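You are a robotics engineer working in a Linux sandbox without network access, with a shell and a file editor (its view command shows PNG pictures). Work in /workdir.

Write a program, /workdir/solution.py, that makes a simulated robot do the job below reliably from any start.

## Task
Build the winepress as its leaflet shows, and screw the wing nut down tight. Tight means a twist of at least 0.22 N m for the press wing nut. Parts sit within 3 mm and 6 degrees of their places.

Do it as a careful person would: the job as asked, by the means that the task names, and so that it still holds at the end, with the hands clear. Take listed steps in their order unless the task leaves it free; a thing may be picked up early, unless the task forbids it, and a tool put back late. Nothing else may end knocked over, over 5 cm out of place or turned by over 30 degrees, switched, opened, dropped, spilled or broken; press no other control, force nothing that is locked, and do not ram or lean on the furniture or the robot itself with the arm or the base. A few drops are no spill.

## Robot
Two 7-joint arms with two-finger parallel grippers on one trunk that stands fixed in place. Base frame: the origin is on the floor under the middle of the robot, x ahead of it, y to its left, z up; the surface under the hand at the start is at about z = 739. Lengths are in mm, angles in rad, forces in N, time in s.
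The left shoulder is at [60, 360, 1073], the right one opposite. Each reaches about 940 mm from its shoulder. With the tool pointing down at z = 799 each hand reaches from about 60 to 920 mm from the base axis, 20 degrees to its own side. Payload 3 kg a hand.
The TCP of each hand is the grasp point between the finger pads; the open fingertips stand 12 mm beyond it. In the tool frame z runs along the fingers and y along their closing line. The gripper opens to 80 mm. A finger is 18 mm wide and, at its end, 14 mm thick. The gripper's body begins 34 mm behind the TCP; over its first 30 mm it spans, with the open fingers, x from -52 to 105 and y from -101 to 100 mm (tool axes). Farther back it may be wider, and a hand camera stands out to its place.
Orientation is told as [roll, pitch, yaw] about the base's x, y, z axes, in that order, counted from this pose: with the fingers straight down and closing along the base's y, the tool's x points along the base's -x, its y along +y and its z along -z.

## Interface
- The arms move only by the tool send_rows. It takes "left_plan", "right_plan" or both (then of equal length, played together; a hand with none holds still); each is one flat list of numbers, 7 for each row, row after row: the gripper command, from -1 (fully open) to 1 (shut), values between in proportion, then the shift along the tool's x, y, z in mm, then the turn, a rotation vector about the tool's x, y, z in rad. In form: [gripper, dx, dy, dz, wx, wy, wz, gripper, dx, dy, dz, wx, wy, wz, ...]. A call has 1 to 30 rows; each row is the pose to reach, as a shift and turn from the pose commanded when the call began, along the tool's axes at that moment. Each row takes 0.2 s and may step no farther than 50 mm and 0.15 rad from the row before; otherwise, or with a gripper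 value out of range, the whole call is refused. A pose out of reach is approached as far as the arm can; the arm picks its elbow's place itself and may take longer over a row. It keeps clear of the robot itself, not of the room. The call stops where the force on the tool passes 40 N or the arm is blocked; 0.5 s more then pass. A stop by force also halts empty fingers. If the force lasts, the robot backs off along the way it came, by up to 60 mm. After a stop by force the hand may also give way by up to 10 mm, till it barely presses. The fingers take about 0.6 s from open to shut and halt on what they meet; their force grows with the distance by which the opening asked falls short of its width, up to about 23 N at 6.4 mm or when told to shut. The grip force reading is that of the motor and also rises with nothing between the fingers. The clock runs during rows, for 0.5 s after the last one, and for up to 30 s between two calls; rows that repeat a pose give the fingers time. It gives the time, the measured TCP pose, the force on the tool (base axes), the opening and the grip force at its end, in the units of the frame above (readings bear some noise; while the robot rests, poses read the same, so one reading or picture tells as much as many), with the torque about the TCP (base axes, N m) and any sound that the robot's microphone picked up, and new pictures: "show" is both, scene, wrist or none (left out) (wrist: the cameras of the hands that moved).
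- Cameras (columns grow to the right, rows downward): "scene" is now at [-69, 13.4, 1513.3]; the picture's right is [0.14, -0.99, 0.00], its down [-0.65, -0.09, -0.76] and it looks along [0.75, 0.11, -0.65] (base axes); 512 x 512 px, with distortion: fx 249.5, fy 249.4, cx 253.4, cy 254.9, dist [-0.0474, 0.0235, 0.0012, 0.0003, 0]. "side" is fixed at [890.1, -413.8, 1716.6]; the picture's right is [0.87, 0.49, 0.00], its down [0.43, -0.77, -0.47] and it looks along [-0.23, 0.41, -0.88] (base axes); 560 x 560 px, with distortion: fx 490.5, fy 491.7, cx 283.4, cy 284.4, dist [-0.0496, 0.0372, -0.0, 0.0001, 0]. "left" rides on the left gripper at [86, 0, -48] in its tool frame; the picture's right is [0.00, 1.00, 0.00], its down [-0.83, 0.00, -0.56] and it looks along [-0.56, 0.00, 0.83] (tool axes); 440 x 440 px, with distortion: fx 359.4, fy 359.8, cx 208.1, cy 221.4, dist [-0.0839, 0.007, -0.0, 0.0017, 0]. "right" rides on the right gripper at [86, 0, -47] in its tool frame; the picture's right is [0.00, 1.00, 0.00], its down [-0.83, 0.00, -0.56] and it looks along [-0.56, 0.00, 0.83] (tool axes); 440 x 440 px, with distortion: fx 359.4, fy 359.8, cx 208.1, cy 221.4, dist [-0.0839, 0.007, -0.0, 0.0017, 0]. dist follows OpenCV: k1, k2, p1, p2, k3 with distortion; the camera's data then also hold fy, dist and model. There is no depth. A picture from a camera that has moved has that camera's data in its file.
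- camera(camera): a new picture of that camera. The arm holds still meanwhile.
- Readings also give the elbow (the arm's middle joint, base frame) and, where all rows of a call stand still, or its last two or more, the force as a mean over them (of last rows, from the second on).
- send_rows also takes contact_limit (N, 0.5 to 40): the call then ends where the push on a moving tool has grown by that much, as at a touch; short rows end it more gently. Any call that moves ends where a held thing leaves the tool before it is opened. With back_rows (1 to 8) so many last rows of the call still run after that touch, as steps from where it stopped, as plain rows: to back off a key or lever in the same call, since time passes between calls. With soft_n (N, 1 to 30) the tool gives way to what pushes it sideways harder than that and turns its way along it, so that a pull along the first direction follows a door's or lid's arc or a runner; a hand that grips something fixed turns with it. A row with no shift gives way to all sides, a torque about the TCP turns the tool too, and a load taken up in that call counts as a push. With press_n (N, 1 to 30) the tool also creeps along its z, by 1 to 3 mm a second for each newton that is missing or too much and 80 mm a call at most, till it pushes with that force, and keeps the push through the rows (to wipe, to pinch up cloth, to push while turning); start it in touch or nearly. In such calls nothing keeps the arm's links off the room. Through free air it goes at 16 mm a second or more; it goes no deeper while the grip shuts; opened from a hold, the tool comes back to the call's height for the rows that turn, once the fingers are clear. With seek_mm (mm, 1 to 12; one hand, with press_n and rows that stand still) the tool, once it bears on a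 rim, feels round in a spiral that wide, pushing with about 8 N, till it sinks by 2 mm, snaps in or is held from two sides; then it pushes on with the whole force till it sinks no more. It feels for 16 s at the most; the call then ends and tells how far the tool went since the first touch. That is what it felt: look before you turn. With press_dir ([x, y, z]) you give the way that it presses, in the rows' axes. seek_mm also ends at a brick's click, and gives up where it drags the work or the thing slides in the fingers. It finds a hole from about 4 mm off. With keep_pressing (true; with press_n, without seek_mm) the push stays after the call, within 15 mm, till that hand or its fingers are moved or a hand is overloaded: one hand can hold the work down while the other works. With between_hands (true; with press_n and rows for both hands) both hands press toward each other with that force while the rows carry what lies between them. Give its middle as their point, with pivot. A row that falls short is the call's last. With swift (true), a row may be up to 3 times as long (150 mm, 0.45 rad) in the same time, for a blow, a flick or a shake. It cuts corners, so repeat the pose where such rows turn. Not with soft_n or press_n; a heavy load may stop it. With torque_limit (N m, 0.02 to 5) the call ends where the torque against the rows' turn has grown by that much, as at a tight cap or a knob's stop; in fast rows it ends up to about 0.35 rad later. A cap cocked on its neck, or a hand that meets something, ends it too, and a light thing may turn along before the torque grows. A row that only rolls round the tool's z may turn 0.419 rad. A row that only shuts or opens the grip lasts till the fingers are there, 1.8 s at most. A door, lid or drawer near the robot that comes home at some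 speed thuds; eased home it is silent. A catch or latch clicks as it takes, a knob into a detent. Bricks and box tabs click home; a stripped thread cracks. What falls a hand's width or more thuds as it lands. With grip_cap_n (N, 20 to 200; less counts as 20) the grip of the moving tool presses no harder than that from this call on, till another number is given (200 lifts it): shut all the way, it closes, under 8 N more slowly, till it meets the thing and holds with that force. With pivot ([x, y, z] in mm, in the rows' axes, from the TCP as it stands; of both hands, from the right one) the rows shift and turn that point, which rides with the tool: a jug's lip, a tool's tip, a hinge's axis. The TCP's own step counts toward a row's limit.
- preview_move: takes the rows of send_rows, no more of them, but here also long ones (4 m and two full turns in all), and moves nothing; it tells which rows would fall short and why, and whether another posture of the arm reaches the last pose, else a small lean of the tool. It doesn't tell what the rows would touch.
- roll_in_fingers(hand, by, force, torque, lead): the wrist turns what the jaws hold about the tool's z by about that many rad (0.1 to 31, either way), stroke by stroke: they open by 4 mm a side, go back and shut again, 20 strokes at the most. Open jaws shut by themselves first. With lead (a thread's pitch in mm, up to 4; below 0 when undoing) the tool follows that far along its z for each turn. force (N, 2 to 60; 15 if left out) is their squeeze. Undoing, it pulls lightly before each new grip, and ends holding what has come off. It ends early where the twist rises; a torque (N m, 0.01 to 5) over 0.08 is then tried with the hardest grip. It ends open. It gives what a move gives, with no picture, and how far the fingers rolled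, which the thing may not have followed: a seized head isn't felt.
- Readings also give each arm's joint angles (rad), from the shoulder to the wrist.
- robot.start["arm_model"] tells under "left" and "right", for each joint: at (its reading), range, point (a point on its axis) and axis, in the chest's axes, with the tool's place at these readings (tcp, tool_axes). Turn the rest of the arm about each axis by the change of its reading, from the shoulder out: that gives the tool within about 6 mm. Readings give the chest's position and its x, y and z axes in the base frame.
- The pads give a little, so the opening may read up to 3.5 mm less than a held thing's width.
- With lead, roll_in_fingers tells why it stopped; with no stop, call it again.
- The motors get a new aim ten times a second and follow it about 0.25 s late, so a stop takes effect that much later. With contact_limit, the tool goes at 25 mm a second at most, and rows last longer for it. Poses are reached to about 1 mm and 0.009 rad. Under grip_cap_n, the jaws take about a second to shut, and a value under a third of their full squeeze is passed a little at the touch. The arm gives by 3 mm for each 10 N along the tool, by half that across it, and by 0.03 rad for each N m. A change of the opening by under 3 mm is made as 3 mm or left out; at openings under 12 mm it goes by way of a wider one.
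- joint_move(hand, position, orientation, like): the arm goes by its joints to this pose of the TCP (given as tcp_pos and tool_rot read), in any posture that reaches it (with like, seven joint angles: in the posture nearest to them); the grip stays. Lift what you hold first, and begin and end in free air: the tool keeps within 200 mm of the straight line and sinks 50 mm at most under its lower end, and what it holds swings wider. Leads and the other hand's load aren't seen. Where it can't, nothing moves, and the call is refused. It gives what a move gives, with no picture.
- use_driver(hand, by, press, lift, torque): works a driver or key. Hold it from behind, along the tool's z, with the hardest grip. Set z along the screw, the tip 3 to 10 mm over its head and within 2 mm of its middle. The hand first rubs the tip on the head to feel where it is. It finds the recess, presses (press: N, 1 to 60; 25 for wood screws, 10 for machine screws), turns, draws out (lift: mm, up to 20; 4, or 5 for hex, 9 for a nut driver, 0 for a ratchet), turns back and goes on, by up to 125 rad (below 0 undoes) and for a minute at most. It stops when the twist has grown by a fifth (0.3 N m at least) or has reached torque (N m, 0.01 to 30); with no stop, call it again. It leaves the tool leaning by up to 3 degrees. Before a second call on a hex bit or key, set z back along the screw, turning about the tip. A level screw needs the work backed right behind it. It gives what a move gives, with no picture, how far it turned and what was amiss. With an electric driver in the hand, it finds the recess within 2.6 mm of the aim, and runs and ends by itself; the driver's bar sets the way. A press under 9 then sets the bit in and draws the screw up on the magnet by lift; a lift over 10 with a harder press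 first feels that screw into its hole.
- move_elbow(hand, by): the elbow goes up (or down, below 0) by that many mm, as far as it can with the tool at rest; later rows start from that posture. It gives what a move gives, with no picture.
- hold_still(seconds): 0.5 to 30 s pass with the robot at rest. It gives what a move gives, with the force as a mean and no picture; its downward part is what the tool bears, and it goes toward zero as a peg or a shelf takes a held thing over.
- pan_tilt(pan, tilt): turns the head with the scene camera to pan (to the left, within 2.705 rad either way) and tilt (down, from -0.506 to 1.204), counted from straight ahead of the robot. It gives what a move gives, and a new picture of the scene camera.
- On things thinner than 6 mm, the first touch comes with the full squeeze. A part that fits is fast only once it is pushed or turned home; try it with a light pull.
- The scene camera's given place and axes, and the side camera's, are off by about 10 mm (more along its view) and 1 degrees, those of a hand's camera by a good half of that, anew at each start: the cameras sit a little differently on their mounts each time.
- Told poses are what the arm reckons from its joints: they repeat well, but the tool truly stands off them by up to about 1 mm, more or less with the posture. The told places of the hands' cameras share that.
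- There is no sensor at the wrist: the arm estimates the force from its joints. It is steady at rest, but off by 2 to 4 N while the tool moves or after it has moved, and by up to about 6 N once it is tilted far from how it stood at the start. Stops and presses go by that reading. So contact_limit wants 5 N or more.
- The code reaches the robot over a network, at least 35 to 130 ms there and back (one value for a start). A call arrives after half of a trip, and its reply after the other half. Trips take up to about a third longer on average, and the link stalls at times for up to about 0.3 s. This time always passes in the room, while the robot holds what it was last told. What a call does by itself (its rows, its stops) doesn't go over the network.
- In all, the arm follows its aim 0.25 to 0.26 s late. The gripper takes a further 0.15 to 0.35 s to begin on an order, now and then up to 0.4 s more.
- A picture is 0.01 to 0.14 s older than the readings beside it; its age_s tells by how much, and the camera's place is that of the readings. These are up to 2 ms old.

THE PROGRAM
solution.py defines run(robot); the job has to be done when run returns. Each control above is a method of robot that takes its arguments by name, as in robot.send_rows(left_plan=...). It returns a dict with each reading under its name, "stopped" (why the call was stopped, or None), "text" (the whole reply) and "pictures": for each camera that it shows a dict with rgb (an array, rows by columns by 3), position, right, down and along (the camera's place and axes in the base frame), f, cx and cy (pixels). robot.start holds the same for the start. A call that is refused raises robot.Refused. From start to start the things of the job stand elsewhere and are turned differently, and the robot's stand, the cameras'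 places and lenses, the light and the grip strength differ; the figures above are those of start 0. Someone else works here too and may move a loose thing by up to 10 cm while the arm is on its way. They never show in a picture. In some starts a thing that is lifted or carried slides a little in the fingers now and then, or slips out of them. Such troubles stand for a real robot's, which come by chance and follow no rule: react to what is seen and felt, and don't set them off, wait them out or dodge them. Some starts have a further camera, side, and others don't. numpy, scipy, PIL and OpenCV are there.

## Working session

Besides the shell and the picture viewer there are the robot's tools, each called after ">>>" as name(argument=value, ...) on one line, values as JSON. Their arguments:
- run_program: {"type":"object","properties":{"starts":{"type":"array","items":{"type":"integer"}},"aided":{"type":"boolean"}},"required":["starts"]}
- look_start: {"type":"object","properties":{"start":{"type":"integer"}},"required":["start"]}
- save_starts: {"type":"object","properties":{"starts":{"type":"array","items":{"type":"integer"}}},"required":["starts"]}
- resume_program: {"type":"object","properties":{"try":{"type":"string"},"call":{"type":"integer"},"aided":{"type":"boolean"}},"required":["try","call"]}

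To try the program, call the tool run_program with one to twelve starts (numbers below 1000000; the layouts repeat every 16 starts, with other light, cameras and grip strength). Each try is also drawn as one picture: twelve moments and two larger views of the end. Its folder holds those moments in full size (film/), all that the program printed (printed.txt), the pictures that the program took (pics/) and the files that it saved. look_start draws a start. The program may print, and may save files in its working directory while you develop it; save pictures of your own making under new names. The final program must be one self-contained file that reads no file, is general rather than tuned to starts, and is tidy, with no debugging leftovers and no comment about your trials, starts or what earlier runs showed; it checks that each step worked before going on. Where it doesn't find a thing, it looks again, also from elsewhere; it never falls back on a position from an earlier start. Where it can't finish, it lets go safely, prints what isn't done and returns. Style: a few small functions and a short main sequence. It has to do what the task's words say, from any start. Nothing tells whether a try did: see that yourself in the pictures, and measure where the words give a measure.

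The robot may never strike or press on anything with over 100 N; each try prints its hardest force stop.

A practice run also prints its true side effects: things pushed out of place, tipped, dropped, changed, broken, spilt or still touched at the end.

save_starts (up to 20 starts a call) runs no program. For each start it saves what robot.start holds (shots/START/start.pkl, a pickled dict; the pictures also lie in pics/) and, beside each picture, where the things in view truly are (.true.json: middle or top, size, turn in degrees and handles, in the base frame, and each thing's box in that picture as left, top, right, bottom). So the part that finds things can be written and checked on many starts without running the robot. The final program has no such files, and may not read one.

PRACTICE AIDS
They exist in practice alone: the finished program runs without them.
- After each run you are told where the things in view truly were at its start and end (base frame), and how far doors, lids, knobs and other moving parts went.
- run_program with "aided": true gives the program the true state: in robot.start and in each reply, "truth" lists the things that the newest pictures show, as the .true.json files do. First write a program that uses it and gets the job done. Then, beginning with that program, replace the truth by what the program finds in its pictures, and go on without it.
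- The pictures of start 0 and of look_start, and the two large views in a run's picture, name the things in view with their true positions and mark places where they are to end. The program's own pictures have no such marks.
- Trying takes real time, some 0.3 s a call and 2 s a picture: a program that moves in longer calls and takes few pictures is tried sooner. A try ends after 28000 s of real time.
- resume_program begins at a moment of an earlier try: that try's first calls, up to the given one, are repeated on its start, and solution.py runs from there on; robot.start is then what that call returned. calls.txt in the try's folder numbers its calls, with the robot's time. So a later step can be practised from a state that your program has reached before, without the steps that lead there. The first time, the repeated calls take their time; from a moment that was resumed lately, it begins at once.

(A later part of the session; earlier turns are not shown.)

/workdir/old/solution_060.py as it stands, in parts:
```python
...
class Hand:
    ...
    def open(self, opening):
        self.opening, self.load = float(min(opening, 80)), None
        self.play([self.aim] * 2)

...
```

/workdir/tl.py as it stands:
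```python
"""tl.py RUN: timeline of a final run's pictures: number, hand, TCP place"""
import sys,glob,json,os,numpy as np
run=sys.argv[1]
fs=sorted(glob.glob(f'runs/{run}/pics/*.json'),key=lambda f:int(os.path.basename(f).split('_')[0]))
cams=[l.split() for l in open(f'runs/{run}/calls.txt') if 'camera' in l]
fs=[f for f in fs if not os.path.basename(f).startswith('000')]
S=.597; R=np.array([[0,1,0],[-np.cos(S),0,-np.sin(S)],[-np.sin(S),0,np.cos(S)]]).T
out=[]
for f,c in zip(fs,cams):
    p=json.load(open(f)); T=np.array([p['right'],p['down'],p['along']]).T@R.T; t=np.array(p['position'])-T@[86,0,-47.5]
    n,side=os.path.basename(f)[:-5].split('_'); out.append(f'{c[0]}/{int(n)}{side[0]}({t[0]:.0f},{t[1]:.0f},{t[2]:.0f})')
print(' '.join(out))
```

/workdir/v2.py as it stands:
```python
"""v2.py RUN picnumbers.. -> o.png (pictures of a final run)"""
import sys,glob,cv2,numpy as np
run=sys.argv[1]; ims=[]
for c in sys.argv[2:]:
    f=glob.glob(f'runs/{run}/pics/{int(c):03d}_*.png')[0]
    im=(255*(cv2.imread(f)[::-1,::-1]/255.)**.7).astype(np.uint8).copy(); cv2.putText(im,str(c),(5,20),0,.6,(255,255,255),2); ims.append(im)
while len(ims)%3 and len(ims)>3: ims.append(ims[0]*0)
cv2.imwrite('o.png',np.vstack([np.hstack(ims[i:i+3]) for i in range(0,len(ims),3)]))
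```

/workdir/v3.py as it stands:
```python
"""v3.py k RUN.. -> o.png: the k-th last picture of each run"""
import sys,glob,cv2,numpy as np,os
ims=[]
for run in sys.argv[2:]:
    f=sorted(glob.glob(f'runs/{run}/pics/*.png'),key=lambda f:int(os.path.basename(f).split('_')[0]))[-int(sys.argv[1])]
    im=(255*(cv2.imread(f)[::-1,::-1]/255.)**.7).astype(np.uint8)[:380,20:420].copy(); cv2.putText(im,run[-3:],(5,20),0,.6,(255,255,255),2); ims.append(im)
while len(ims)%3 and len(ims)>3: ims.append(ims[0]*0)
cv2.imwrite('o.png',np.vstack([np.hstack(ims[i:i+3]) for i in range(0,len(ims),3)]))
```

>>> run_program(starts=[220,221,222,223,224,225,226,227,228,229])

```text
start 220: the program ran to its end; ended at 2108 s after 1426 calls; force stops 0; side effects: none; picture: runs/060_start220/film.png
truly, at the start (base frame, mm): press stave middle [655.0, 278.0, 798.0], turned 5.0 degrees; press stave middle [705.0, 282.0, 798.0], turned 5.0 degrees; press stave middle [755.0, 287.0, 798.0], turned 5.0 degrees; press stave middle [805.0, 292.0, 798.0], turned 5.0 degrees; press stave middle [855.0, 297.0, 798.0], turned 5.0 degrees; press stave middle [590.0, -106.0, 798.0], turned 0.0 degrees; press stave middle [640.0, -106.0, 798.0], turned 0.0 degrees; press stave middle [690.0, -107.0, 798.0], turned 0.0 degrees; press stave middle [740.0, -107.0, 798.0], turned 0.0 degrees; press stave middle [790.0, -107.0, 798.0], turned 0.0 degrees; press hoop middle [649.0, 484.0, 747.0], turned 8.0 degrees; half moon board middle [594.0, -257.0, 756.0], turned -76.0 degrees; half moon board middle [690.0, -227.0, 756.0], turned -79.0 degrees; notched press block middle [793.0, -167.0, 754.0], turned -1.0 degrees; notched press block middle [784.0, -233.0, 754.0], turned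 3.0 degrees; notched press block middle [811.0, -289.0, 754.0], turned -2.0 degrees
truly, at the end (base frame, mm): press stave middle [776.0, 59.0, 844.0], turned -37.0 degrees; press stave middle [789.0, 100.0, 844.0], turned -1.0 degrees; press stave middle [776.0, 140.0, 844.0], turned 36.0 degrees; press stave middle [741.0, 165.0, 844.0], turned 72.0 degrees; press stave middle [699.0, 165.0, 844.0], turned -72.0 degrees; press stave middle [742.0, 35.0, 844.0], turned -72.0 degrees; press stave middle [664.0, 60.0, 844.0], turned 36.0 degrees; press stave middle [651.0, 100.0, 844.0], turned 0.0 degrees; press stave middle [665.0, 141.0, 844.0], turned -36.0 degrees; press stave middle [699.0, 35.0, 844.0], turned 72.0 degrees; press hoop middle [721.0, 101.0, 869.0], turned 90.0 degrees; half moon board middle [691.0, 101.0, 812.0], turned 90.0 degrees; half moon board middle [751.0, 100.0, 812.0], turned -90.0 degrees; notched press block middle [746.0, 100.0, 864.0], turned -90.0 degrees; notched press block middle [721.0, 126.0, 839.0], turned 0.0 degrees; notched press block middle [721.0, 74.0, 839.0], turned 0.0 degrees
The winepress is built and its wing nut is tight.

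start 221: the program ran to its end; ended at 1669 s after 1158 calls; force stops 0; side effects: none; picture: runs/060_start221/film.png
truly, at the start (base frame, mm): press stave middle [590.0, 261.0, 798.0], turned -2.0 degrees; press stave middle [640.0, 259.0, 798.0], turned -2.0 degrees; press stave middle [690.0, 256.0, 798.0], turned -2.0 degrees; press stave middle [739.0, 254.0, 798.0], turned -2.0 degrees; press stave middle [789.0, 252.0, 798.0], turned -2.0 degrees; press stave middle [635.0, -92.0, 798.0], turned 9.0 degrees; press stave middle [684.0, -85.0, 798.0], turned 9.0 degrees; press stave middle [733.0, -78.0, 798.0], turned 9.0 degrees; press stave middle [783.0, -70.0, 798.0], turned 9.0 degrees; press stave middle [832.0, -63.0, 798.0], turned 9.0 degrees; press hoop middle [642.0, 432.0, 747.0], turned -4.0 degrees; half moon board middle [590.0, -228.0, 756.0], turned -73.0 degrees; half moon board middle [698.0, -236.0, 756.0], turned -84.0 degrees; notched press block middle [828.0, -174.0, 754.0], turned 10.0 degrees; notched press block middle [801.0, -225.0, 754.0], turned 4.0 degrees; notched press block middle [804.0, -283.0, 754.0], turned 7.0 degrees
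truly, at the end (base frame, mm): press stave middle [776.0, 60.0, 844.0], turned -36.0 degrees; press stave middle [664.0, 59.0, 844.0], turned 36.0 degrees; press stave middle [651.0, 100.0, 844.0], turned 0.0 degrees; press stave middle [665.0, 141.0, 844.0], turned -35.0 degrees; press stave middle [699.0, 166.0, 844.0], turned -72.0 degrees; press stave middle [789.0, 100.0, 844.0], turned 0.0 degrees; press stave middle [776.0, 140.0, 844.0], turned 36.0 degrees; press stave middle [741.0, 166.0, 844.0], turned 72.0 degrees; press stave middle [699.0, 34.0, 844.0], turned 72.0 degrees; press stave middle [741.0, 34.0, 844.0], turned 108.0 degrees; press hoop middle [720.0, 101.0, 869.0], turned -89.0 degrees; half moon board middle [690.0, 100.0, 812.0], turned 90.0 degrees; half moon board middle [750.0, 100.0, 812.0], turned -90.0 degrees; notched press block middle [746.0, 99.0, 864.0], turned 90.0 degrees; notched press block middle [721.0, 74.0, 839.0], turned -1.0 degrees; notched press block middle [721.0, 125.0, 839.0], turned 0.0 degrees
The winepress is built and its wing nut is tight.

start 222: the program ran to its end; ended at 1768 s after 1163 calls; force stops 0; side effects: none; picture: runs/060_start222/film.png
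truly, at the start (base frame, mm): press stave middle [589.0, 254.0, 798.0], turned 12.0 degrees; press stave middle [638.0, 264.0, 798.0], turned 12.0 degrees; press stave middle [687.0, 274.0, 798.0], turned 12.0 degrees; press stave middle [736.0, 284.0, 798.0], turned 12.0 degrees; press stave middle [785.0, 294.0, 798.0], turned 12.0 degrees; press stave middle [572.0, -105.0, 798.0], turned 11.0 degrees; press stave middle [621.0, -95.0, 798.0], turned 11.0 degrees; press stave middle [670.0, -85.0, 798.0], turned 11.0 degrees; press stave middle [719.0, -76.0, 798.0], turned 11.0 degrees; press stave middle [768.0, -66.0, 798.0], turned 11.0 degrees; press hoop middle [690.0, 456.0, 747.0], turned -9.0 degrees; half moon board middle [595.0, -215.0, 756.0], turned -90.0 degrees; half moon board middle [685.0, -222.0, 756.0], turned -91.0 degrees; notched press block middle [782.0, -177.0, 754.0], turned -12.0 degrees; notched press block middle [790.0, -222.0, 754.0], turned 0.0 degrees; notched press block middle [778.0, -288.0, 754.0], turned 1.0 degrees
truly, at the end (base frame, mm): press stave middle [742.0, 34.0, 844.0], turned -72.0 degrees; press stave middle [789.0, 100.0, 844.0], turned 0.0 degrees; press stave middle [775.0, 140.0, 844.0], turned 36.0 degrees; press stave middle [699.0, 165.0, 844.0], turned -72.0 degrees; press stave middle [741.0, 165.0, 844.0], turned 72.0 degrees; press stave middle [776.0, 59.0, 844.0], turned -36.0 degrees; press stave middle [651.0, 100.0, 844.0], turned 0.0 degrees; press stave middle [664.0, 141.0, 844.0], turned -36.0 degrees; press stave middle [664.0, 59.0, 844.0], turned 36.0 degrees; press stave middle [699.0, 34.0, 844.0], turned 73.0 degrees; press hoop middle [718.0, 100.0, 869.0], turned -91.0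 degrees; half moon board middle [690.0, 100.0, 812.0], turned 90.0 degrees; half moon board middle [749.0, 100.0, 812.0], turned -90.0 degrees; notched press block middle [746.0, 99.0, 864.0], turned -91.0 degrees; notched press block middle [719.0, 74.0, 839.0], turned -1.0 degrees; notched press block middle [694.0, 101.0, 864.0], turned 90.0 degrees
The winepress is built and its wing nut is tight.

start 223: the program ran to its end; ended at 1926 s after 1280 calls; force stops 0; side effects: none; picture: runs/060_start223/film.png
truly, at the start (base frame, mm): press stave middle [581.0, 306.0, 798.0], turned -9.0 degrees; press stave middle [631.0, 299.0, 798.0], turned -9.0 degrees; press stave middle [680.0, 291.0, 798.0], turned -9.0 degrees; press stave middle [729.0, 283.0, 798.0], turned -9.0 degrees; press stave middle [779.0, 275.0, 798.0], turned -9.0 degrees; press stave middle [563.0, -93.0, 798.0], turned -1.0 degrees; press stave middle [613.0, -94.0, 798.0], turned -1.0 degrees; press stave middle [663.0, -95.0, 798.0], turned -1.0 degrees; press stave middle [713.0, -95.0, 798.0], turned -1.0 degrees; press stave middle [763.0, -96.0, 798.0], turned -1.0 degrees; press hoop middle [637.0, 462.0, 747.0], turned 4.0 degrees; half moon board middle [599.0, -208.0, 756.0], turned -106.0 degrees; half moon board middle [685.0, -215.0, 756.0], turned -90.0 degrees; notched press block middle [786.0, -174.0, 754.0], turned -18.0 degrees; notched press block middle [813.0, -230.0, 754.0], turned 10.0 degrees; notched press block middle [817.0, -283.0, 754.0], turned 0.0 degrees
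truly, at the end (base frame, mm): press stave middle [741.0, 35.0, 844.0], turned -72.0 degrees; press stave middle [664.0, 60.0, 844.0], turned 37.0 degrees; press stave middle [651.0, 100.0, 844.0], turned 1.0 degrees; press stave middle [664.0, 141.0, 844.0], turned -36.0 degrees; press stave middle [699.0, 166.0, 844.0], turned -72.0 degrees; press stave middle [776.0, 60.0, 844.0], turned -36.0 degrees; press stave middle [789.0, 100.0, 844.0], turned 0.0 degrees; press stave middle [776.0, 141.0, 844.0], turned 36.0 degrees; press stave middle [742.0, 166.0, 844.0], turned 72.0 degrees; press stave middle [699.0, 35.0, 844.0], turned 72.0 degrees; press hoop middle [721.0, 101.0, 869.0], turned 90.0 degrees; half moon board middle [689.0, 101.0, 812.0], turned 90.0 degrees; half moon board middle [750.0, 101.0, 812.0], turned -90.0 degrees; notched press block middle [746.0, 100.0, 864.0], turned 90.0 degrees; notched press block middle [720.0, 74.0, 839.0], turned -1.0 degrees; notched press block middle [695.0, 101.0, 864.0], turned 90.0 degrees
The winepress is built and its wing nut is tight.

start 224: the program ran to its end; ended at 1862 s after 1233 calls; force stops 0; side effects: none; picture: runs/060_start224/film.png
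truly, at the start (base frame, mm): press stave middle [698.0, 258.0, 798.0], turned 0.0 degrees; press stave middle [748.0, 258.0, 798.0], turned 0.0 degrees; press stave middle [798.0, 257.0, 798.0], turned 0.0 degrees; press stave middle [848.0, 257.0, 798.0], turned 0.0 degrees; press stave middle [898.0, 256.0, 798.0], turned 0.0 degrees; press stave middle [615.0, -104.0, 798.0], turned 4.0 degrees; press stave middle [665.0, -100.0, 798.0], turned 4.0 degrees; press stave middle [715.0, -97.0, 798.0], turned 4.0 degrees; press stave middle [765.0, -94.0, 798.0], turned 4.0 degrees; press stave middle [815.0, -91.0, 798.0], turned 4.0 degrees; press hoop middle [721.0, 433.0, 747.0], turned -22.0 degrees; half moon board middle [560.0, -244.0, 756.0], turned -89.0 degrees; half moon board middle [661.0, -220.0, 756.0], turned -77.0 degrees; notched press block middle [771.0, -175.0, 754.0], turned 3.0 degrees; notched press block middle [806.0, -223.0, 754.0], turned 8.0 degrees; notched press block middle [807.0, -278.0, 754.0], turned -12.0 degrees
truly, at the end (base frame, mm): press stave middle [664.0, 60.0, 844.0], turned 36.0 degrees; press stave middle [651.0, 100.0, 844.0], turned 0.0 degrees; press stave middle [776.0, 140.0, 844.0], turned 36.0 degrees; press stave middle [665.0, 141.0, 844.0], turned -36.0 degrees; press stave middle [699.0, 165.0, 844.0], turned -72.0 degrees; press stave middle [777.0, 60.0, 844.0], turned -36.0 degrees; press stave middle [789.0, 100.0, 844.0], turned 0.0 degrees; press stave middle [741.0, 166.0, 844.0], turned 73.0 degrees; press stave middle [699.0, 35.0, 844.0], turned 72.0 degrees; press stave middle [741.0, 34.0, 844.0], turned -72.0 degrees; press hoop middle [720.0, 99.0, 869.0], turned -90.0 degrees;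 half moon board middle [691.0, 100.0, 812.0], turned 90.0 degrees; half moon board middle [750.0, 100.0, 812.0], turned -90.0 degrees; notched press block middle [747.0, 99.0, 864.0], turned -91.0 degrees; notched press block middle [694.0, 100.0, 864.0], turned 89.0 degrees; notched press block middle [721.0, 126.0, 839.0], turned -1.0 degrees
The winepress is built and its wing nut is tight.

start 225: the program ran to its end; ended at 1914 s after 1291 calls; force stops 0; side effects: none; picture: runs/060_start225/film.png
truly, at the start (base frame, mm): press stave middle [611.0, 275.0, 798.0], turned -7.0 degrees; press stave middle [661.0, 269.0, 798.0], turned -7.0 degrees; press stave middle [710.0, 263.0, 798.0], turned -7.0 degrees; press stave middle [760.0, 257.0, 798.0], turned -7.0 degrees; press stave middle [810.0, 251.0, 798.0], turned -7.0 degrees; press stave middle [678.0, -82.0, 798.0], turned 7.0 degrees; press stave middle [728.0, -76.0, 798.0], turned 7.0 degrees; press stave middle [778.0, -70.0, 798.0], turned 7.0 degrees; press stave middle [827.0, -63.0, 798.0], turned 7.0 degrees; press stave middle [877.0, -57.0, 798.0], turned 7.0 degrees; press hoop middle [694.0, 479.0, 747.0], turned 1.0 degrees; half moon board middle [603.0, -160.0, 756.0], turned -86.0 degrees; half moon board middle [689.0, -208.0, 756.0], turned -104.0 degrees; notched press block middle [806.0, -159.0, 754.0], turned 9.0 degrees; notched press block middle [799.0, -220.0, 754.0], turned -7.0 degrees; notched press block middle [793.0, -271.0, 754.0], turned 8.0 degrees
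truly, at the end (base frame, mm): press stave middle [775.0, 60.0, 844.0], turned -36.0 degrees; press stave middle [789.0, 100.0, 844.0], turned 0.0 degrees; press stave middle [651.0, 100.0, 844.0], turned 0.0 degrees; press stave middle [664.0, 140.0, 844.0], turned -36.0 degrees; press stave middle [699.0, 166.0, 844.0], turned -72.0 degrees; press stave middle [776.0, 140.0, 844.0], turned 36.0 degrees; press stave middle [741.0, 166.0, 844.0], turned 72.0 degrees; press stave middle [699.0, 34.0, 844.0], turned 72.0 degrees; press stave middle [741.0, 34.0, 844.0], turned 108.0 degrees; press stave middle [664.0, 60.0, 844.0], turned 36.0 degrees; press hoop middle [720.0, 100.0, 869.0], turned 91.0 degrees; half moon board middle [690.0, 100.0, 812.0], turned 90.0 degrees; half moon board middle [750.0, 100.0, 812.0], turned -90.0 degrees; notched press block middle [746.0, 100.0, 864.0], turned 90.0 degrees; notched press block middle [721.0, 74.0, 839.0], turned -1.0 degrees; notched press block middle [720.0, 126.0, 839.0], turned -1.0 degrees
The winepress is built and its wing nut is tight.

start 226: the program ran to its end; ended at 2410 s after 1515 calls; force stops 1, the hardest at 40 N; side effects: none; picture: runs/060_start226/film.png
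truly, at the start (base frame, mm): press stave middle [576.0, 301.0, 798.0], turned 3.0 degrees; press stave middle [626.0, 304.0, 798.0], turned 3.0 degrees; press stave middle [676.0, 306.0, 798.0], turned 3.0 degrees; press stave middle [726.0, 309.0, 798.0], turned 3.0 degrees; press stave middle [776.0, 311.0, 798.0], turned 3.0 degrees; press stave middle [665.0, -55.0, 798.0], turned -3.0 degrees; press stave middle [715.0, -58.0, 798.0], turned -3.0 degrees; press stave middle [765.0, -60.0, 798.0], turned -3.0 degrees; press stave middle [815.0, -63.0, 798.0], turned -3.0 degrees; press stave middle [864.0, -65.0, 798.0], turned -3.0 degrees; press hoop middle [641.0, 454.0, 747.0], turned -5.0 degrees; half moon board middle [573.0, -188.0, 756.0], turned -108.0 degrees; half moon board middle [701.0, -248.0, 756.0], turned -87.0 degrees; notched press block middle [830.0, -167.0, 754.0], turned -22.0 degrees; notched press block middle [791.0, -231.0, 754.0], turned -5.0 degrees; notched press block middle [799.0, -286.0, 754.0], turned -4.0 degrees
truly, at the end (base frame, mm): press stave middle [699.0, 34.0, 844.0], turned 72.0 degrees; press stave middle [775.0, 60.0, 844.0], turned -36.0 degrees; press stave middle [789.0, 100.0, 844.0], turned -1.0 degrees; press stave middle [651.0, 100.0, 844.0], turned 0.0 degrees; press stave middle [664.0, 140.0, 844.0], turned -36.0 degrees; press stave middle [775.0, 141.0, 844.0], turned 36.0 degrees; press stave middle [741.0, 165.0, 844.0], turned 72.0 degrees; press stave middle [699.0, 165.0, 844.0], turned -72.0 degrees; press stave middle [741.0, 34.0, 844.0], turned -72.0 degrees; press stave middle [665.0, 59.0, 844.0], turned 36.0 degrees; press hoop middle [720.0, 101.0, 869.0], turned -90.0 degrees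; half moon board middle [690.0, 100.0, 812.0], turned 90.0 degrees; half moon board middle [750.0, 100.0, 812.0], turned -90.0 degrees; notched press block middle [747.0, 100.0, 864.0], turned 90.0 degrees; notched press block middle [695.0, 100.0, 864.0], turned 89.0 degrees; notched press block middle [721.0, 127.0, 839.0], turned 0.0 degrees
The winepress is built and its wing nut is tight.

start 227: the program ran to its end; ended at 1689 s after 1146 calls; force stops 0; side effects: none; picture: runs/060_start227/film.png
truly, at the start (base frame, mm): press stave middle [655.0, 284.0, 798.0], turned 1.0 degrees; press stave middle [705.0, 285.0, 798.0], turned 1.0 degrees; press stave middle [755.0, 286.0, 798.0], turned 1.0 degrees; press stave middle [805.0, 287.0, 798.0], turned 1.0 degrees; press stave middle [855.0, 288.0, 798.0], turned 1.0 degrees; press stave middle [608.0, -103.0, 798.0], turned 1.0 degrees; press stave middle [658.0, -102.0, 798.0], turned 1.0 degrees; press stave middle [708.0, -101.0, 798.0], turned 1.0 degrees; press stave middle [758.0, -101.0, 798.0], turned 1.0 degrees; press stave middle [808.0, -100.0, 798.0], turned 1.0 degrees; press hoop middle [660.0, 479.0, 747.0], turned -6.0 degrees; half moon board middle [571.0, -254.0, 756.0], turned -77.0 degrees; half moon board middle [674.0, -238.0, 756.0], turned -92.0 degrees; notched press block middle [825.0, -166.0, 754.0], turned 7.0 degrees; notched press block middle [804.0, -225.0, 754.0], turned -7.0 degrees; notched press block middle [783.0, -274.0, 754.0], turned -12.0 degrees
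truly, at the end (base frame, mm): press stave middle [776.0, 59.0, 844.0], turned -38.0 degrees; press stave middle [789.0, 100.0, 844.0], turned 0.0 degrees; press stave middle [664.0, 141.0, 844.0], turned -36.0 degrees; press stave middle [741.0, 166.0, 844.0], turned 72.0 degrees; press stave middle [699.0, 165.0, 844.0], turned -72.0 degrees; press stave middle [664.0, 59.0, 844.0], turned 37.0 degrees; press stave middle [651.0, 100.0, 844.0], turned 0.0 degrees; press stave middle [776.0, 140.0, 844.0], turned 36.0 degrees; press stave middle [699.0, 34.0, 844.0], turned 71.0 degrees; press stave middle [741.0, 34.0, 844.0], turned -72.0 degrees; press hoop middle [720.0, 101.0, 869.0], turned -90.0 degrees; half moon board middle [690.0, 100.0, 812.0], turned 90.0 degrees; half moon board middle [750.0, 100.0, 812.0], turned -90.0 degrees; notched press block middle [746.0, 100.0, 864.0], turned 89.0 degrees; notched press block middle [695.0, 101.0, 864.0], turned -91.0 degrees; notched press block middle [720.0, 126.0, 839.0], turned -1.0 degrees
The winepress is built and its wing nut is tight.

start 228: the program ran to its end; ended at 521 s after 353 calls; force stops 0; side effects: gp block on the floor; picture: runs/060_start228/film.png
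truly, at the start (base frame, mm): press stave middle [563.0, 287.0, 798.0], turned 1.0 degrees; press stave middle [613.0, 288.0, 798.0], turned 1.0 degrees; press stave middle [663.0, 289.0, 798.0], turned 1.0 degrees; press stave middle [713.0, 290.0, 798.0], turned 1.0 degrees; press stave middle [762.0, 291.0, 798.0], turned 1.0 degrees; press stave middle [580.0, -77.0, 798.0], turned -6.0 degrees; press stave middle [630.0, -81.0, 798.0], turned -6.0 degrees; press stave middle [680.0, -86.0, 798.0], turned -6.0 degrees; press stave middle [729.0, -91.0, 798.0], turned -6.0 degrees; press stave middle [779.0, -96.0, 798.0], turned -6.0 degrees; press hoop middle [699.0, 491.0, 747.0], turned -10.0 degrees; half moon board middle [602.0, -229.0, 756.0], turned -77.0 degrees; half moon board middle [691.0, -243.0, 756.0], turned -85.0 degrees; notched press block middle [821.0, -165.0, 754.0], turned -10.0 degrees; notched press block middle [828.0, -220.0, 754.0], turned 1.0 degrees; notched press block middle [827.0, -282.0, 754.0], turned 5.0 degrees
truly, at the end (base frame, mm): press stave middle [563.0, 287.0, 798.0], turned 1.0 degrees; press stave middle [613.0, 288.0, 798.0], turned 1.0 degrees; press stave middle [663.0, 289.0, 798.0], turned 1.0 degrees; press stave middle [713.0, 290.0, 798.0], turned 1.0 degrees; press stave middle [762.0, 291.0, 798.0], turned 1.0 degrees; press stave middle [580.0, -77.0, 798.0], turned -6.0 degrees; press stave middle [630.0, -81.0, 798.0], turned -6.0 degrees; press stave middle [680.0, -86.0, 798.0], turned -6.0 degrees; press stave middle [729.0, -91.0, 798.0], turned -6.0 degrees; press stave middle [779.0, -96.0, 798.0], turned -6.0 degrees; press hoop middle [699.0, 491.0, 747.0], turned -10.0 degrees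; half moon board middle [690.0, 100.0, 812.0], turned 90.0 degrees; half moon board middle [750.0, 100.0, 812.0], turned -90.0 degrees; notched press block middle [821.0, -165.0, 754.0], turned -10.0 degrees; notched press block middle [720.0, 74.0, 839.0], turned 0.0 degrees; notched press block middle [720.0, 126.0, 839.0], turned 0.0 degrees
The winepress is not finished: the block was not found again.

start 229: the program ran to its end; ended at 1838 s after 1189 calls; force stops 0; side effects: none; picture: runs/060_start229/film.png
truly, at the start (base frame, mm): press stave middle [626.0, 307.0, 798.0], turned -9.0 degrees; press stave middle [675.0, 299.0, 798.0], turned -9.0 degrees; press stave middle [725.0, 291.0, 798.0], turned -9.0 degrees; press stave middle [774.0, 283.0, 798.0], turned -9.0 degrees; press stave middle [824.0, 275.0, 798.0], turned -9.0 degrees; press stave middle [662.0, -57.0, 798.0], turned -5.0 degrees; press stave middle [712.0, -61.0, 798.0], turned -5.0 degrees; press stave middle [762.0, -65.0, 798.0], turned -5.0 degrees; press stave middle [811.0, -69.0, 798.0], turned -5.0 degrees; press stave middle [861.0, -73.0, 798.0], turned -5.0 degrees; press hoop middle [719.0, 440.0, 747.0], turned 0.0 degrees; half moon board middle [575.0, -142.0, 756.0], turned -81.0 degrees; half moon board middle [673.0, -205.0, 756.0], turned -90.0 degrees; notched press block middle [798.0, -155.0, 754.0], turned -5.0 degrees; notched press block middle [783.0, -198.0, 754.0], turned -3.0 degrees; notched press block middle [844.0, -245.0, 754.0], turned 10.0 degrees
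truly, at the end (base frame, mm): press stave middle [776.0, 60.0, 844.0], turned -36.0 degrees; press stave middle [664.0, 59.0, 844.0], turned 36.0 degrees; press stave middle [789.0, 100.0, 844.0], turned 0.0 degrees; press stave middle [664.0, 141.0, 844.0], turned -36.0 degrees; press stave middle [699.0, 165.0, 844.0], turned -72.0 degrees; press stave middle [776.0, 140.0, 844.0], turned 36.0 degrees; press stave middle [651.0, 100.0, 844.0], turned 0.0 degrees; press stave middle [741.0, 166.0, 844.0], turned 72.0 degrees; press stave middle [698.0, 35.0, 844.0], turned -108.0 degrees; press stave middle [741.0, 35.0, 844.0], turned 108.0 degrees; press hoop middle [719.0, 100.0, 869.0], turned 89.0 degrees; half moon board middle [691.0, 100.0, 812.0], turned 90.0 degrees; half moon board middle [751.0, 100.0, 812.0], turned -90.0 degrees; notched press block middle [746.0, 100.0, 864.0], turned 90.0 degrees; notched press block middle [694.0, 100.0, 864.0], turned -90.0 degrees; notched press block middle [720.0, 74.0, 839.0], turned 0.0 degrees
The winepress is built and its wing nut is tight.
```

```bash
cd /workdir; cmp solution.py old/solution_060.py && echo same; python v3.py 3 060_start22{0,1,2,3,4,5,6,7,9}; python tl.py 060_start228; cp o.png o_end.png; for r in 060_start22{0,1,2,3,4,5,6,7,9}; do echo "== $r"; python tl.py $r | tr ' ' '\n' | grep -E ',(98[6-9]|99[0-1])\)' | grep -vE '\((67[2-6],(5[6-9]|6[01])|(659|66[0-2]),(119|12[0-3])|71[2-5],15[5-9]|76[4-7],(7[7-9]|8[01])),' | tr '\n' ' ' | cut -c1-900; echo; done
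```

```text
same
3/3l(680,430,1117) 6/7l(680,151,1117) 9/10l(613,139,1067) 12/14l(667,122,1047) 15/18l(669,27,950) 18/21l(672,120,977) 21/25l(734,190,950) 24/29l(630,137,940) 28/34r(648,-300,1118) 31/37r(648,-80,1117) 34/41r(611,61,1068) 37/44r(663,59,1048) 40/48r(742,8,951) 43/52r(667,62,978) 46/55r(643,151,951) 49/59r(629,36,941) 56/68r(686,-270,828) 74/89r(753,72,881) 77/93r(753,72,856) 88/106r(745,74,884) 94/113r(590,-205,828) 108/130r(686,72,880) 111/133r(686,72,856) 122/145r(693,74,884) 129/154r(800,-220,816) 147/174r(692,72,888) 150/177r(692,72,863) 159/187r(692,74,901) 165/193r(799,-285,816) 177/207r(692,125,886) 180/210r(692,125,861) 190/221r(692,126,900) 196/227r(732,-363,814) 223/257r(736,-306,989) 228/262r(700,-359,989) 233/267r(736,-411,989) 238/273r(814,-359,989) 244/280r(525,-285,1059) 249/285r(530,-385,1058) 255/291r(745,-283,1058) 260/297r(750,-383,1057) 266/303r(514,-84,1059) 271/308r(558,-174,1058) 277/314r(736,-72,1058) 282/320r(768,-166,1058) 291/329l(516,135,1058) 296/335l(551,229,1058) 302/341l(738,125,1058) 307/346l(764,221,1058) 313/352l(534,360,1058) 318/358l(524,460,1057) 324/364l(752,362,1058) 329/369l(745,462,1058) 335/376l(631,62,989) 340/381l(618,123,989) 345/386l(672,158,989) 350/391l(723,80,989)
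== 060_start220
65/78r(658,-177,988) 70/84r(633,-236,988) 75/90r(679,-280,988) 80/96r(743,-213,988) 297/334r(670,-172,989) 302/339r(646,-230,988) 307/344r(693,-274,989) 312/350r(756,-207,989) 793/847r(547,-67,989) 798/852r(538,-130,989) 803/857r(593,-163,989) 808/862r(640,-82,989) 912/969r(545,-67,987) 917/974r(536,-130,988) 922/979r(591,-162,987) 927/984r(638,-82,987) 1132/1193r(603,-321,989) 1137/1198r(566,-372,989) 1142/1203r(600,-426,989) 1147/1208r(679,-376,989) 

== 060_start221
109/130r(559,-180,989) 114/136r(538,-240,989) 119/142r(585,-282,989) 124/147r(647,-213,989) 

== 060_start222
177/208r(757,-175,989) 182/213r(731,-234,989) 187/218r(776,-279,989) 192/224r(842,-213,989) 

== 060_start223
151/179r(640,-190,987) 156/185r(615,-249,988) 161/190r(660,-293,988) 166/196r(726,-226,988) 541/592r(674,-54,989) 546/597r(660,-117,989) 551/602r(714,-152,989) 556/608r(765,-74,989) 

== 060_start224
308/348r(615,-148,987) 313/353r(595,-209,987) 318/358r(644,-250,987) 323/364r(704,-178,987) 

== 060_start225
303/342r(664,-118,989) 308/347r(646,-179,989) 313/352r(696,-219,989) 318/358r(754,-146,989) 353/395r(665,-115,989) 358/400r(646,-176,988) 363/405r(696,-216,989) 368/410r(754,-143,989) 538/588r(739,-31,989) 543/593r(724,-94,989) 548/598r(778,-129,989) 953/1013l(906,336,991) 

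== 060_start226
282/320r(789,-130,989) 287/325r(767,-190,989) 292/331r(814,-232,989) 326/367r(787,-129,988) 331/372r(765,-189,988) 336/378r(812,-232,988) 370/414r(783,-135,989) 375/419r(760,-193,989) 380/424r(808,-237,989) 433/480r(792,-132,986) 438/485r(769,-191,986) 443/490r(817,-234,986) 476/524r(785,-136,988) 481/530r(762,-196,988) 486/535r(809,-239,989) 623/676r(764,-84,989) 1126/1189l(814,390,988) 1171/1235l(815,392,988) 1512/1581l(763,80,988) 

== 060_start227
305/343r(759,-187,988) 310/349r(733,-245,988) 315/354r(776,-291,988) 320/359r(844,-226,988) 

== 060_start229
271/310r(632,-152,989) 276/315r(610,-213,989) 281/320r(659,-254,989) 286/326r(720,-183,989) 
```

View /workdir/o_end.png

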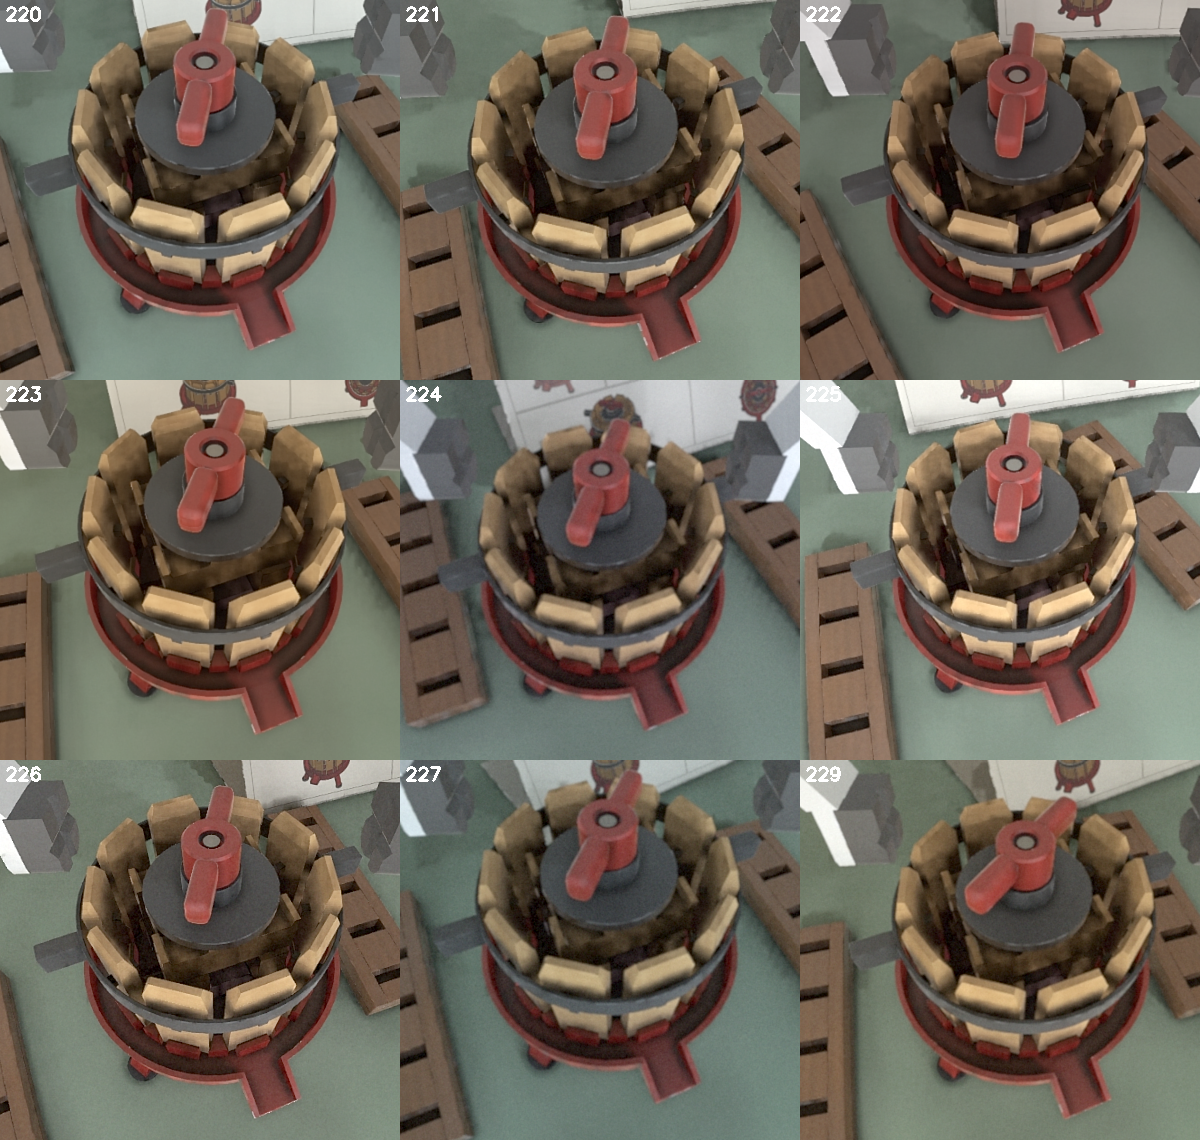

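```bash
cd /workdir && python v2.py 060_start228 227 257 262 267 273 297 && cp o.png o228.png; sed -n '194,222p' runs/060_start228/calls.txt | tr '\n' ';'; echo; python tl.py 060_start226 | tr ' ' '\n' | awk -F/ '$1>225 && $1<560' | tr '\n' ' '; echo; cat runs/060_start226/printed.txt
```

```text
194 279.5 s send_rows;195 280.6 s hold_still;196 280.7 s camera;197 282.1 s send_rows;198 283.1 s send_rows;199 284.1 s send_rows;200 285.0 s send_rows;201 286.0 s send_rows;202 288.1 s send_rows;203 289.1 s send_rows;204 290.1 s send_rows;205 291.1 s send_rows;206 292.0 s send_rows;207 293.0 s send_rows;208 294.4 s send_rows;209 295.7 s send_rows;210 297.8 s send_rows;211 299.2 s send_rows;212 300.6 s send_rows;213 301.7 s send_rows;214 302.7 s send_rows;215 308.3 s send_rows;216 309.2 s send_rows;217 311.4 s joint_move;218 313.4 s send_rows;219 314.4 s send_rows;220 316.9 s send_rows;221 317.9 s send_rows;222 319.0 s hold_still;
240/275r(694,74,912) 243/278r(694,75,887) 254/290r(695,73,925) 260/297r(831,-168,835) 282/320r(789,-130,989) 287/325r(767,-190,989) 292/331r(814,-232,989) 297/336r(844,-171,995) 304/344r(828,-171,836) 326/367r(787,-129,988) 331/372r(765,-189,988) 336/378r(812,-232,988) 341/383r(842,-171,995) 348/391r(826,-172,835) 370/414r(783,-135,989) 375/419r(760,-193,989) 380/424r(808,-237,989) 385/429r(838,-175,995) 392/437r(825,-177,836) 406/451r(821,-179,838) 412/458r(824,-177,834) 433/480r(792,-132,986) 438/485r(769,-191,986) 443/490r(817,-234,986) 448/495r(847,-172,992) 454/502r(825,-178,832) 476/524r(785,-136,988) 481/530r(762,-196,988) 486/535r(809,-239,989) 491/540r(840,-178,995) 497/547r(823,-181,809) 515/565r(591,-220,795) 518/568r(591,-220,770) 524/574r(592,-220,808) 533/584l(563,-220,818) 551/602l(746,75,911) 554/605l(746,75,886) 
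The winepress is built and its wing nut is tight.
```

View /workdir/o228.png

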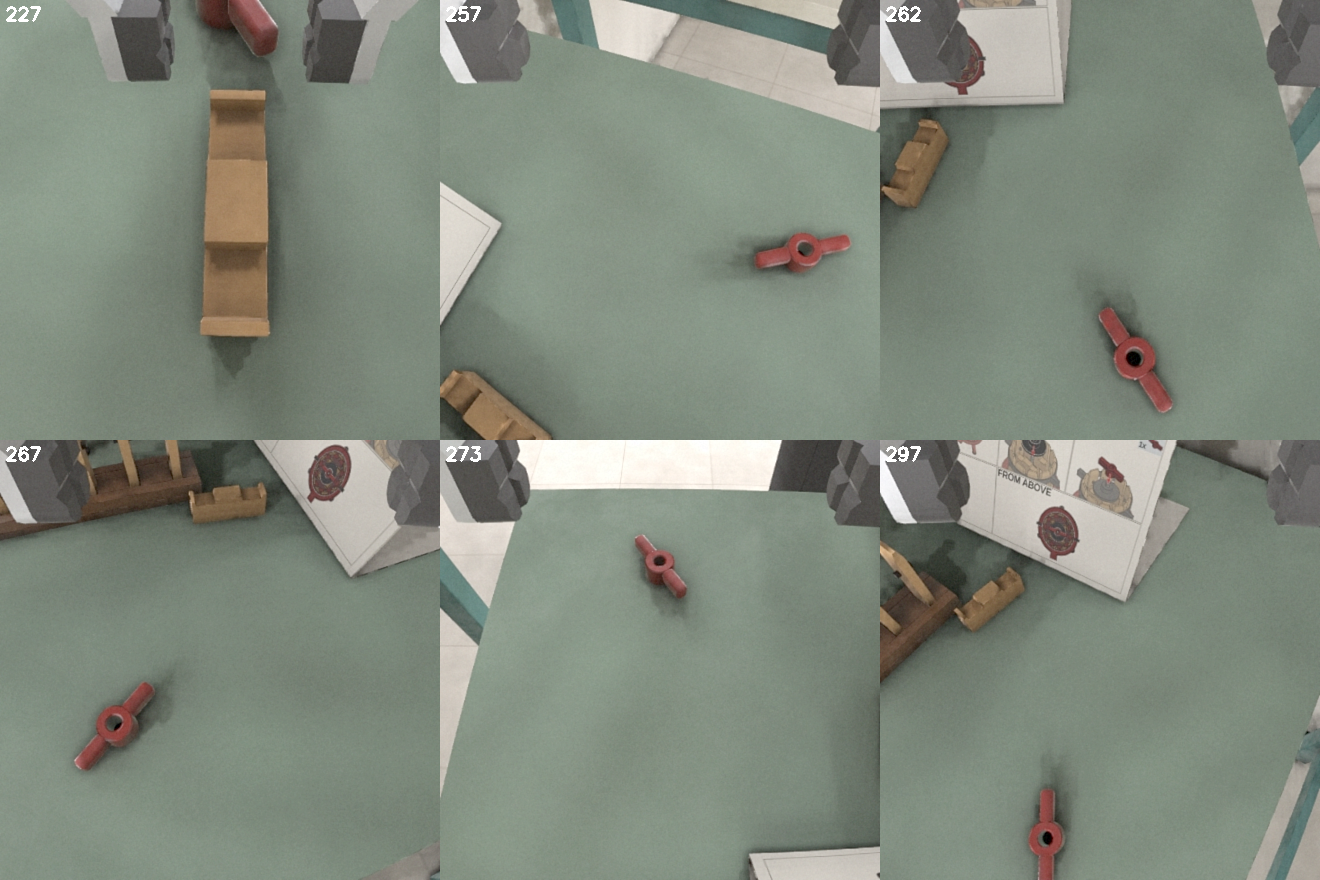

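```bash
cd /workdir && cat > solution.py <<'E'
def run(robot):
    s = robot.start
    print(s.get("stopped"))
    print(s["text"][:900])
E
python - <<'E'
L=[l.split() for l in open('runs/060_start226/calls.txt')]
t={int(l[0]):float(l[1]) for l in L if l[0].isdigit()}; k={int(l[0]):l[3] for l in L if l[0].isdigit()}
for a,b in ((260,281),(304,325),(348,369),(392,432),(454,475),(497,515)):
    print(a,' '.join(f'{n}:{t[n]-t[n-1]:.1f}{"" if k[n]=="send_rows" else k[n][0]}' for n in range(a+1,b+1)))
E
python v2.py 060_start226 297 344 391 437 451 458 502 547 565 && cp o.png o226.png
```

```text
260 261:1.5 262:1.1 263:1.0 264:1.0 265:1.0 266:2.3 267:1.0 268:1.0 269:1.0 270:1.0 271:1.1 272:1.4 273:1.7 274:1.2 275:1.4 276:1.2 277:1.7 278:1.0 279:2.5 280:1.0 281:1.1h
304 305:1.5 306:1.0 307:1.0 308:1.0 309:1.1 310:2.2 311:1.0 312:1.1 313:1.1 314:1.0 315:1.0 316:1.5 317:1.4 318:1.3 319:1.4 320:1.2 321:1.8 322:1.1 323:2.4 324:1.0 325:1.1h
348 349:1.5 350:1.0 351:1.0 352:1.0 353:1.1 354:2.2 355:1.0 356:1.0 357:1.1 358:1.0 359:1.0 360:1.4 361:1.7 362:1.2 363:1.4 364:1.3 365:1.6 366:1.0 367:2.5 368:1.0 369:1.1h
392 393:1.5 394:1.0 395:1.0 396:1.1 397:1.0 398:2.2 399:1.0 400:1.7 401:1.1 402:1.0 403:1.5 404:1.2 405:1.1h 406:0.1c 407:16.8 408:1.1 409:5.4 410:1.0 411:1.1h 412:0.1c 413:1.5 414:1.1 415:1.0 416:1.0 417:1.0 418:2.3 419:1.0 420:1.0 421:1.0 422:1.1 423:1.0 424:2.2 425:1.6 426:1.4 427:1.2 428:1.7 429:1.0 430:4.4 431:1.0 432:1.1h
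454 455:1.5 456:1.0 457:1.0 458:1.1 459:1.0 460:2.2 461:1.0 462:1.2 463:1.1 464:1.0 465:1.2 466:1.6 467:1.5 468:1.5 469:1.4 470:1.2 471:1.6 472:1.1 473:4.2 474:1.0 475:1.2h
497 498:1.5 499:1.0 500:1.0 501:1.1 502:1.0 503:2.2 504:1.1 505:1.0 506:1.0 507:1.0 508:1.0 509:1.5 510:1.4 511:1.4 512:2.1 513:1.2 514:1.1h 515:0.2c
```

>>> resume_program(try="060_start228", call=210)

```text
start 228: the program ran to its end; ended at 298 s after 0 calls; force stops 0; side effects: gp block on the floor; picture: runs/061_start228/film.png
truly, at the start (base frame, mm): press stave middle [563.0, 287.0, 798.0], turned 1.0 degrees; press stave middle [613.0, 288.0, 798.0], turned 1.0 degrees; press stave middle [663.0, 289.0, 798.0], turned 1.0 degrees; press stave middle [713.0, 290.0, 798.0], turned 1.0 degrees; press stave middle [762.0, 291.0, 798.0], turned 1.0 degrees; press stave middle [580.0, -77.0, 798.0], turned -6.0 degrees; press stave middle [630.0, -81.0, 798.0], turned -6.0 degrees; press stave middle [680.0, -86.0, 798.0], turned -6.0 degrees; press stave middle [729.0, -91.0, 798.0], turned -6.0 degrees; press stave middle [779.0, -96.0, 798.0], turned -6.0 degrees; press hoop middle [699.0, 491.0, 747.0], turned -10.0 degrees; half moon board middle [602.0, -229.0, 756.0], turned -77.0 degrees; half moon board middle [691.0, -243.0, 756.0], turned -85.0 degrees; notched press block middle [821.0, -165.0, 754.0], turned -10.0 degrees; notched press block middle [828.0, -220.0, 754.0], turned 1.0 degrees; notched press block middle [827.0, -282.0, 754.0], turned 5.0 degrees
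truly, at the end (base frame, mm): press stave middle [563.0, 287.0, 798.0], turned 1.0 degrees; press stave middle [613.0, 288.0, 798.0], turned 1.0 degrees; press stave middle [663.0, 289.0, 798.0], turned 1.0 degrees; press stave middle [713.0, 290.0, 798.0], turned 1.0 degrees; press stave middle [762.0, 291.0, 798.0], turned 1.0 degrees; press stave middle [580.0, -77.0, 798.0], turned -6.0 degrees; press stave middle [630.0, -81.0, 798.0], turned -6.0 degrees; press stave middle [680.0, -86.0, 798.0], turned -6.0 degrees; press stave middle [729.0, -91.0, 798.0], turned -6.0 degrees; press stave middle [779.0, -96.0, 798.0], turned -6.0 degrees; press hoop middle [699.0, 491.0, 747.0], turned -10.0 degrees; half moon board middle [690.0, 100.0, 812.0], turned 90.0 degrees; half moon board middle [750.0, 100.0, 812.0], turned -90.0 degrees; notched press block middle [821.0, -165.0, 754.0], turned -10.0 degrees; notched press block middle [720.0, 74.0, 839.0], turned 0.0 degrees; notched press block middle [720.0, 126.0, 839.0], turned 0.0 degrees
stopped in row 9 (right hand): the held thing left the tool; the commanded pose is now the measured one
t: 297.8
left_tcp_pos: [429.4, 470.3, 1060.5]
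left_tool_rot: [-0.002, -0.002, -0.003]
left_force: [1.4, 2.7, -0.3]
left_torque: [-0.08, 0.23, 0.17]
left_finger_gap: 80.1
left_grip_force: 0.0
left_joint angles: [-0.127, -0.494, -0.154, 2.59, -0.082, 1.04, -0.223]
left_elbow: [-19.1, 363.1, 1390.0]
right_tcp_pos: [731.6, -361.3, 960.7]
right_tool_rot: [0.0, 0.307, -3.074]
right_force: [0.8, 0.6, -0.1]
right_torque: [-0.05, 0.01, -0.15]
right_finger_gap: 0.0
right_grip_force: 25.3
right_joint angles: [-0.805, 0.548, 0.855, 1.929, -0.654, 0.609, -2.8]
right_elbow: [250.9, -468.7, 1314.1]
right joints allow a turn about the tool's z of: [5.934, -1.047]
chest position: [-0.1, 0.1, 1072.9]
chest axes: [[1.0, 0.0001, 0.0002], [-0.0001, 1.0, -0.0001], [-0.0002, 0.0001, 1.0]]
head pan, tilt: [0.101, 0.668]
heard: thud
stopped in row 9 (right hand): the held thing left the tool; the commanded pose
```

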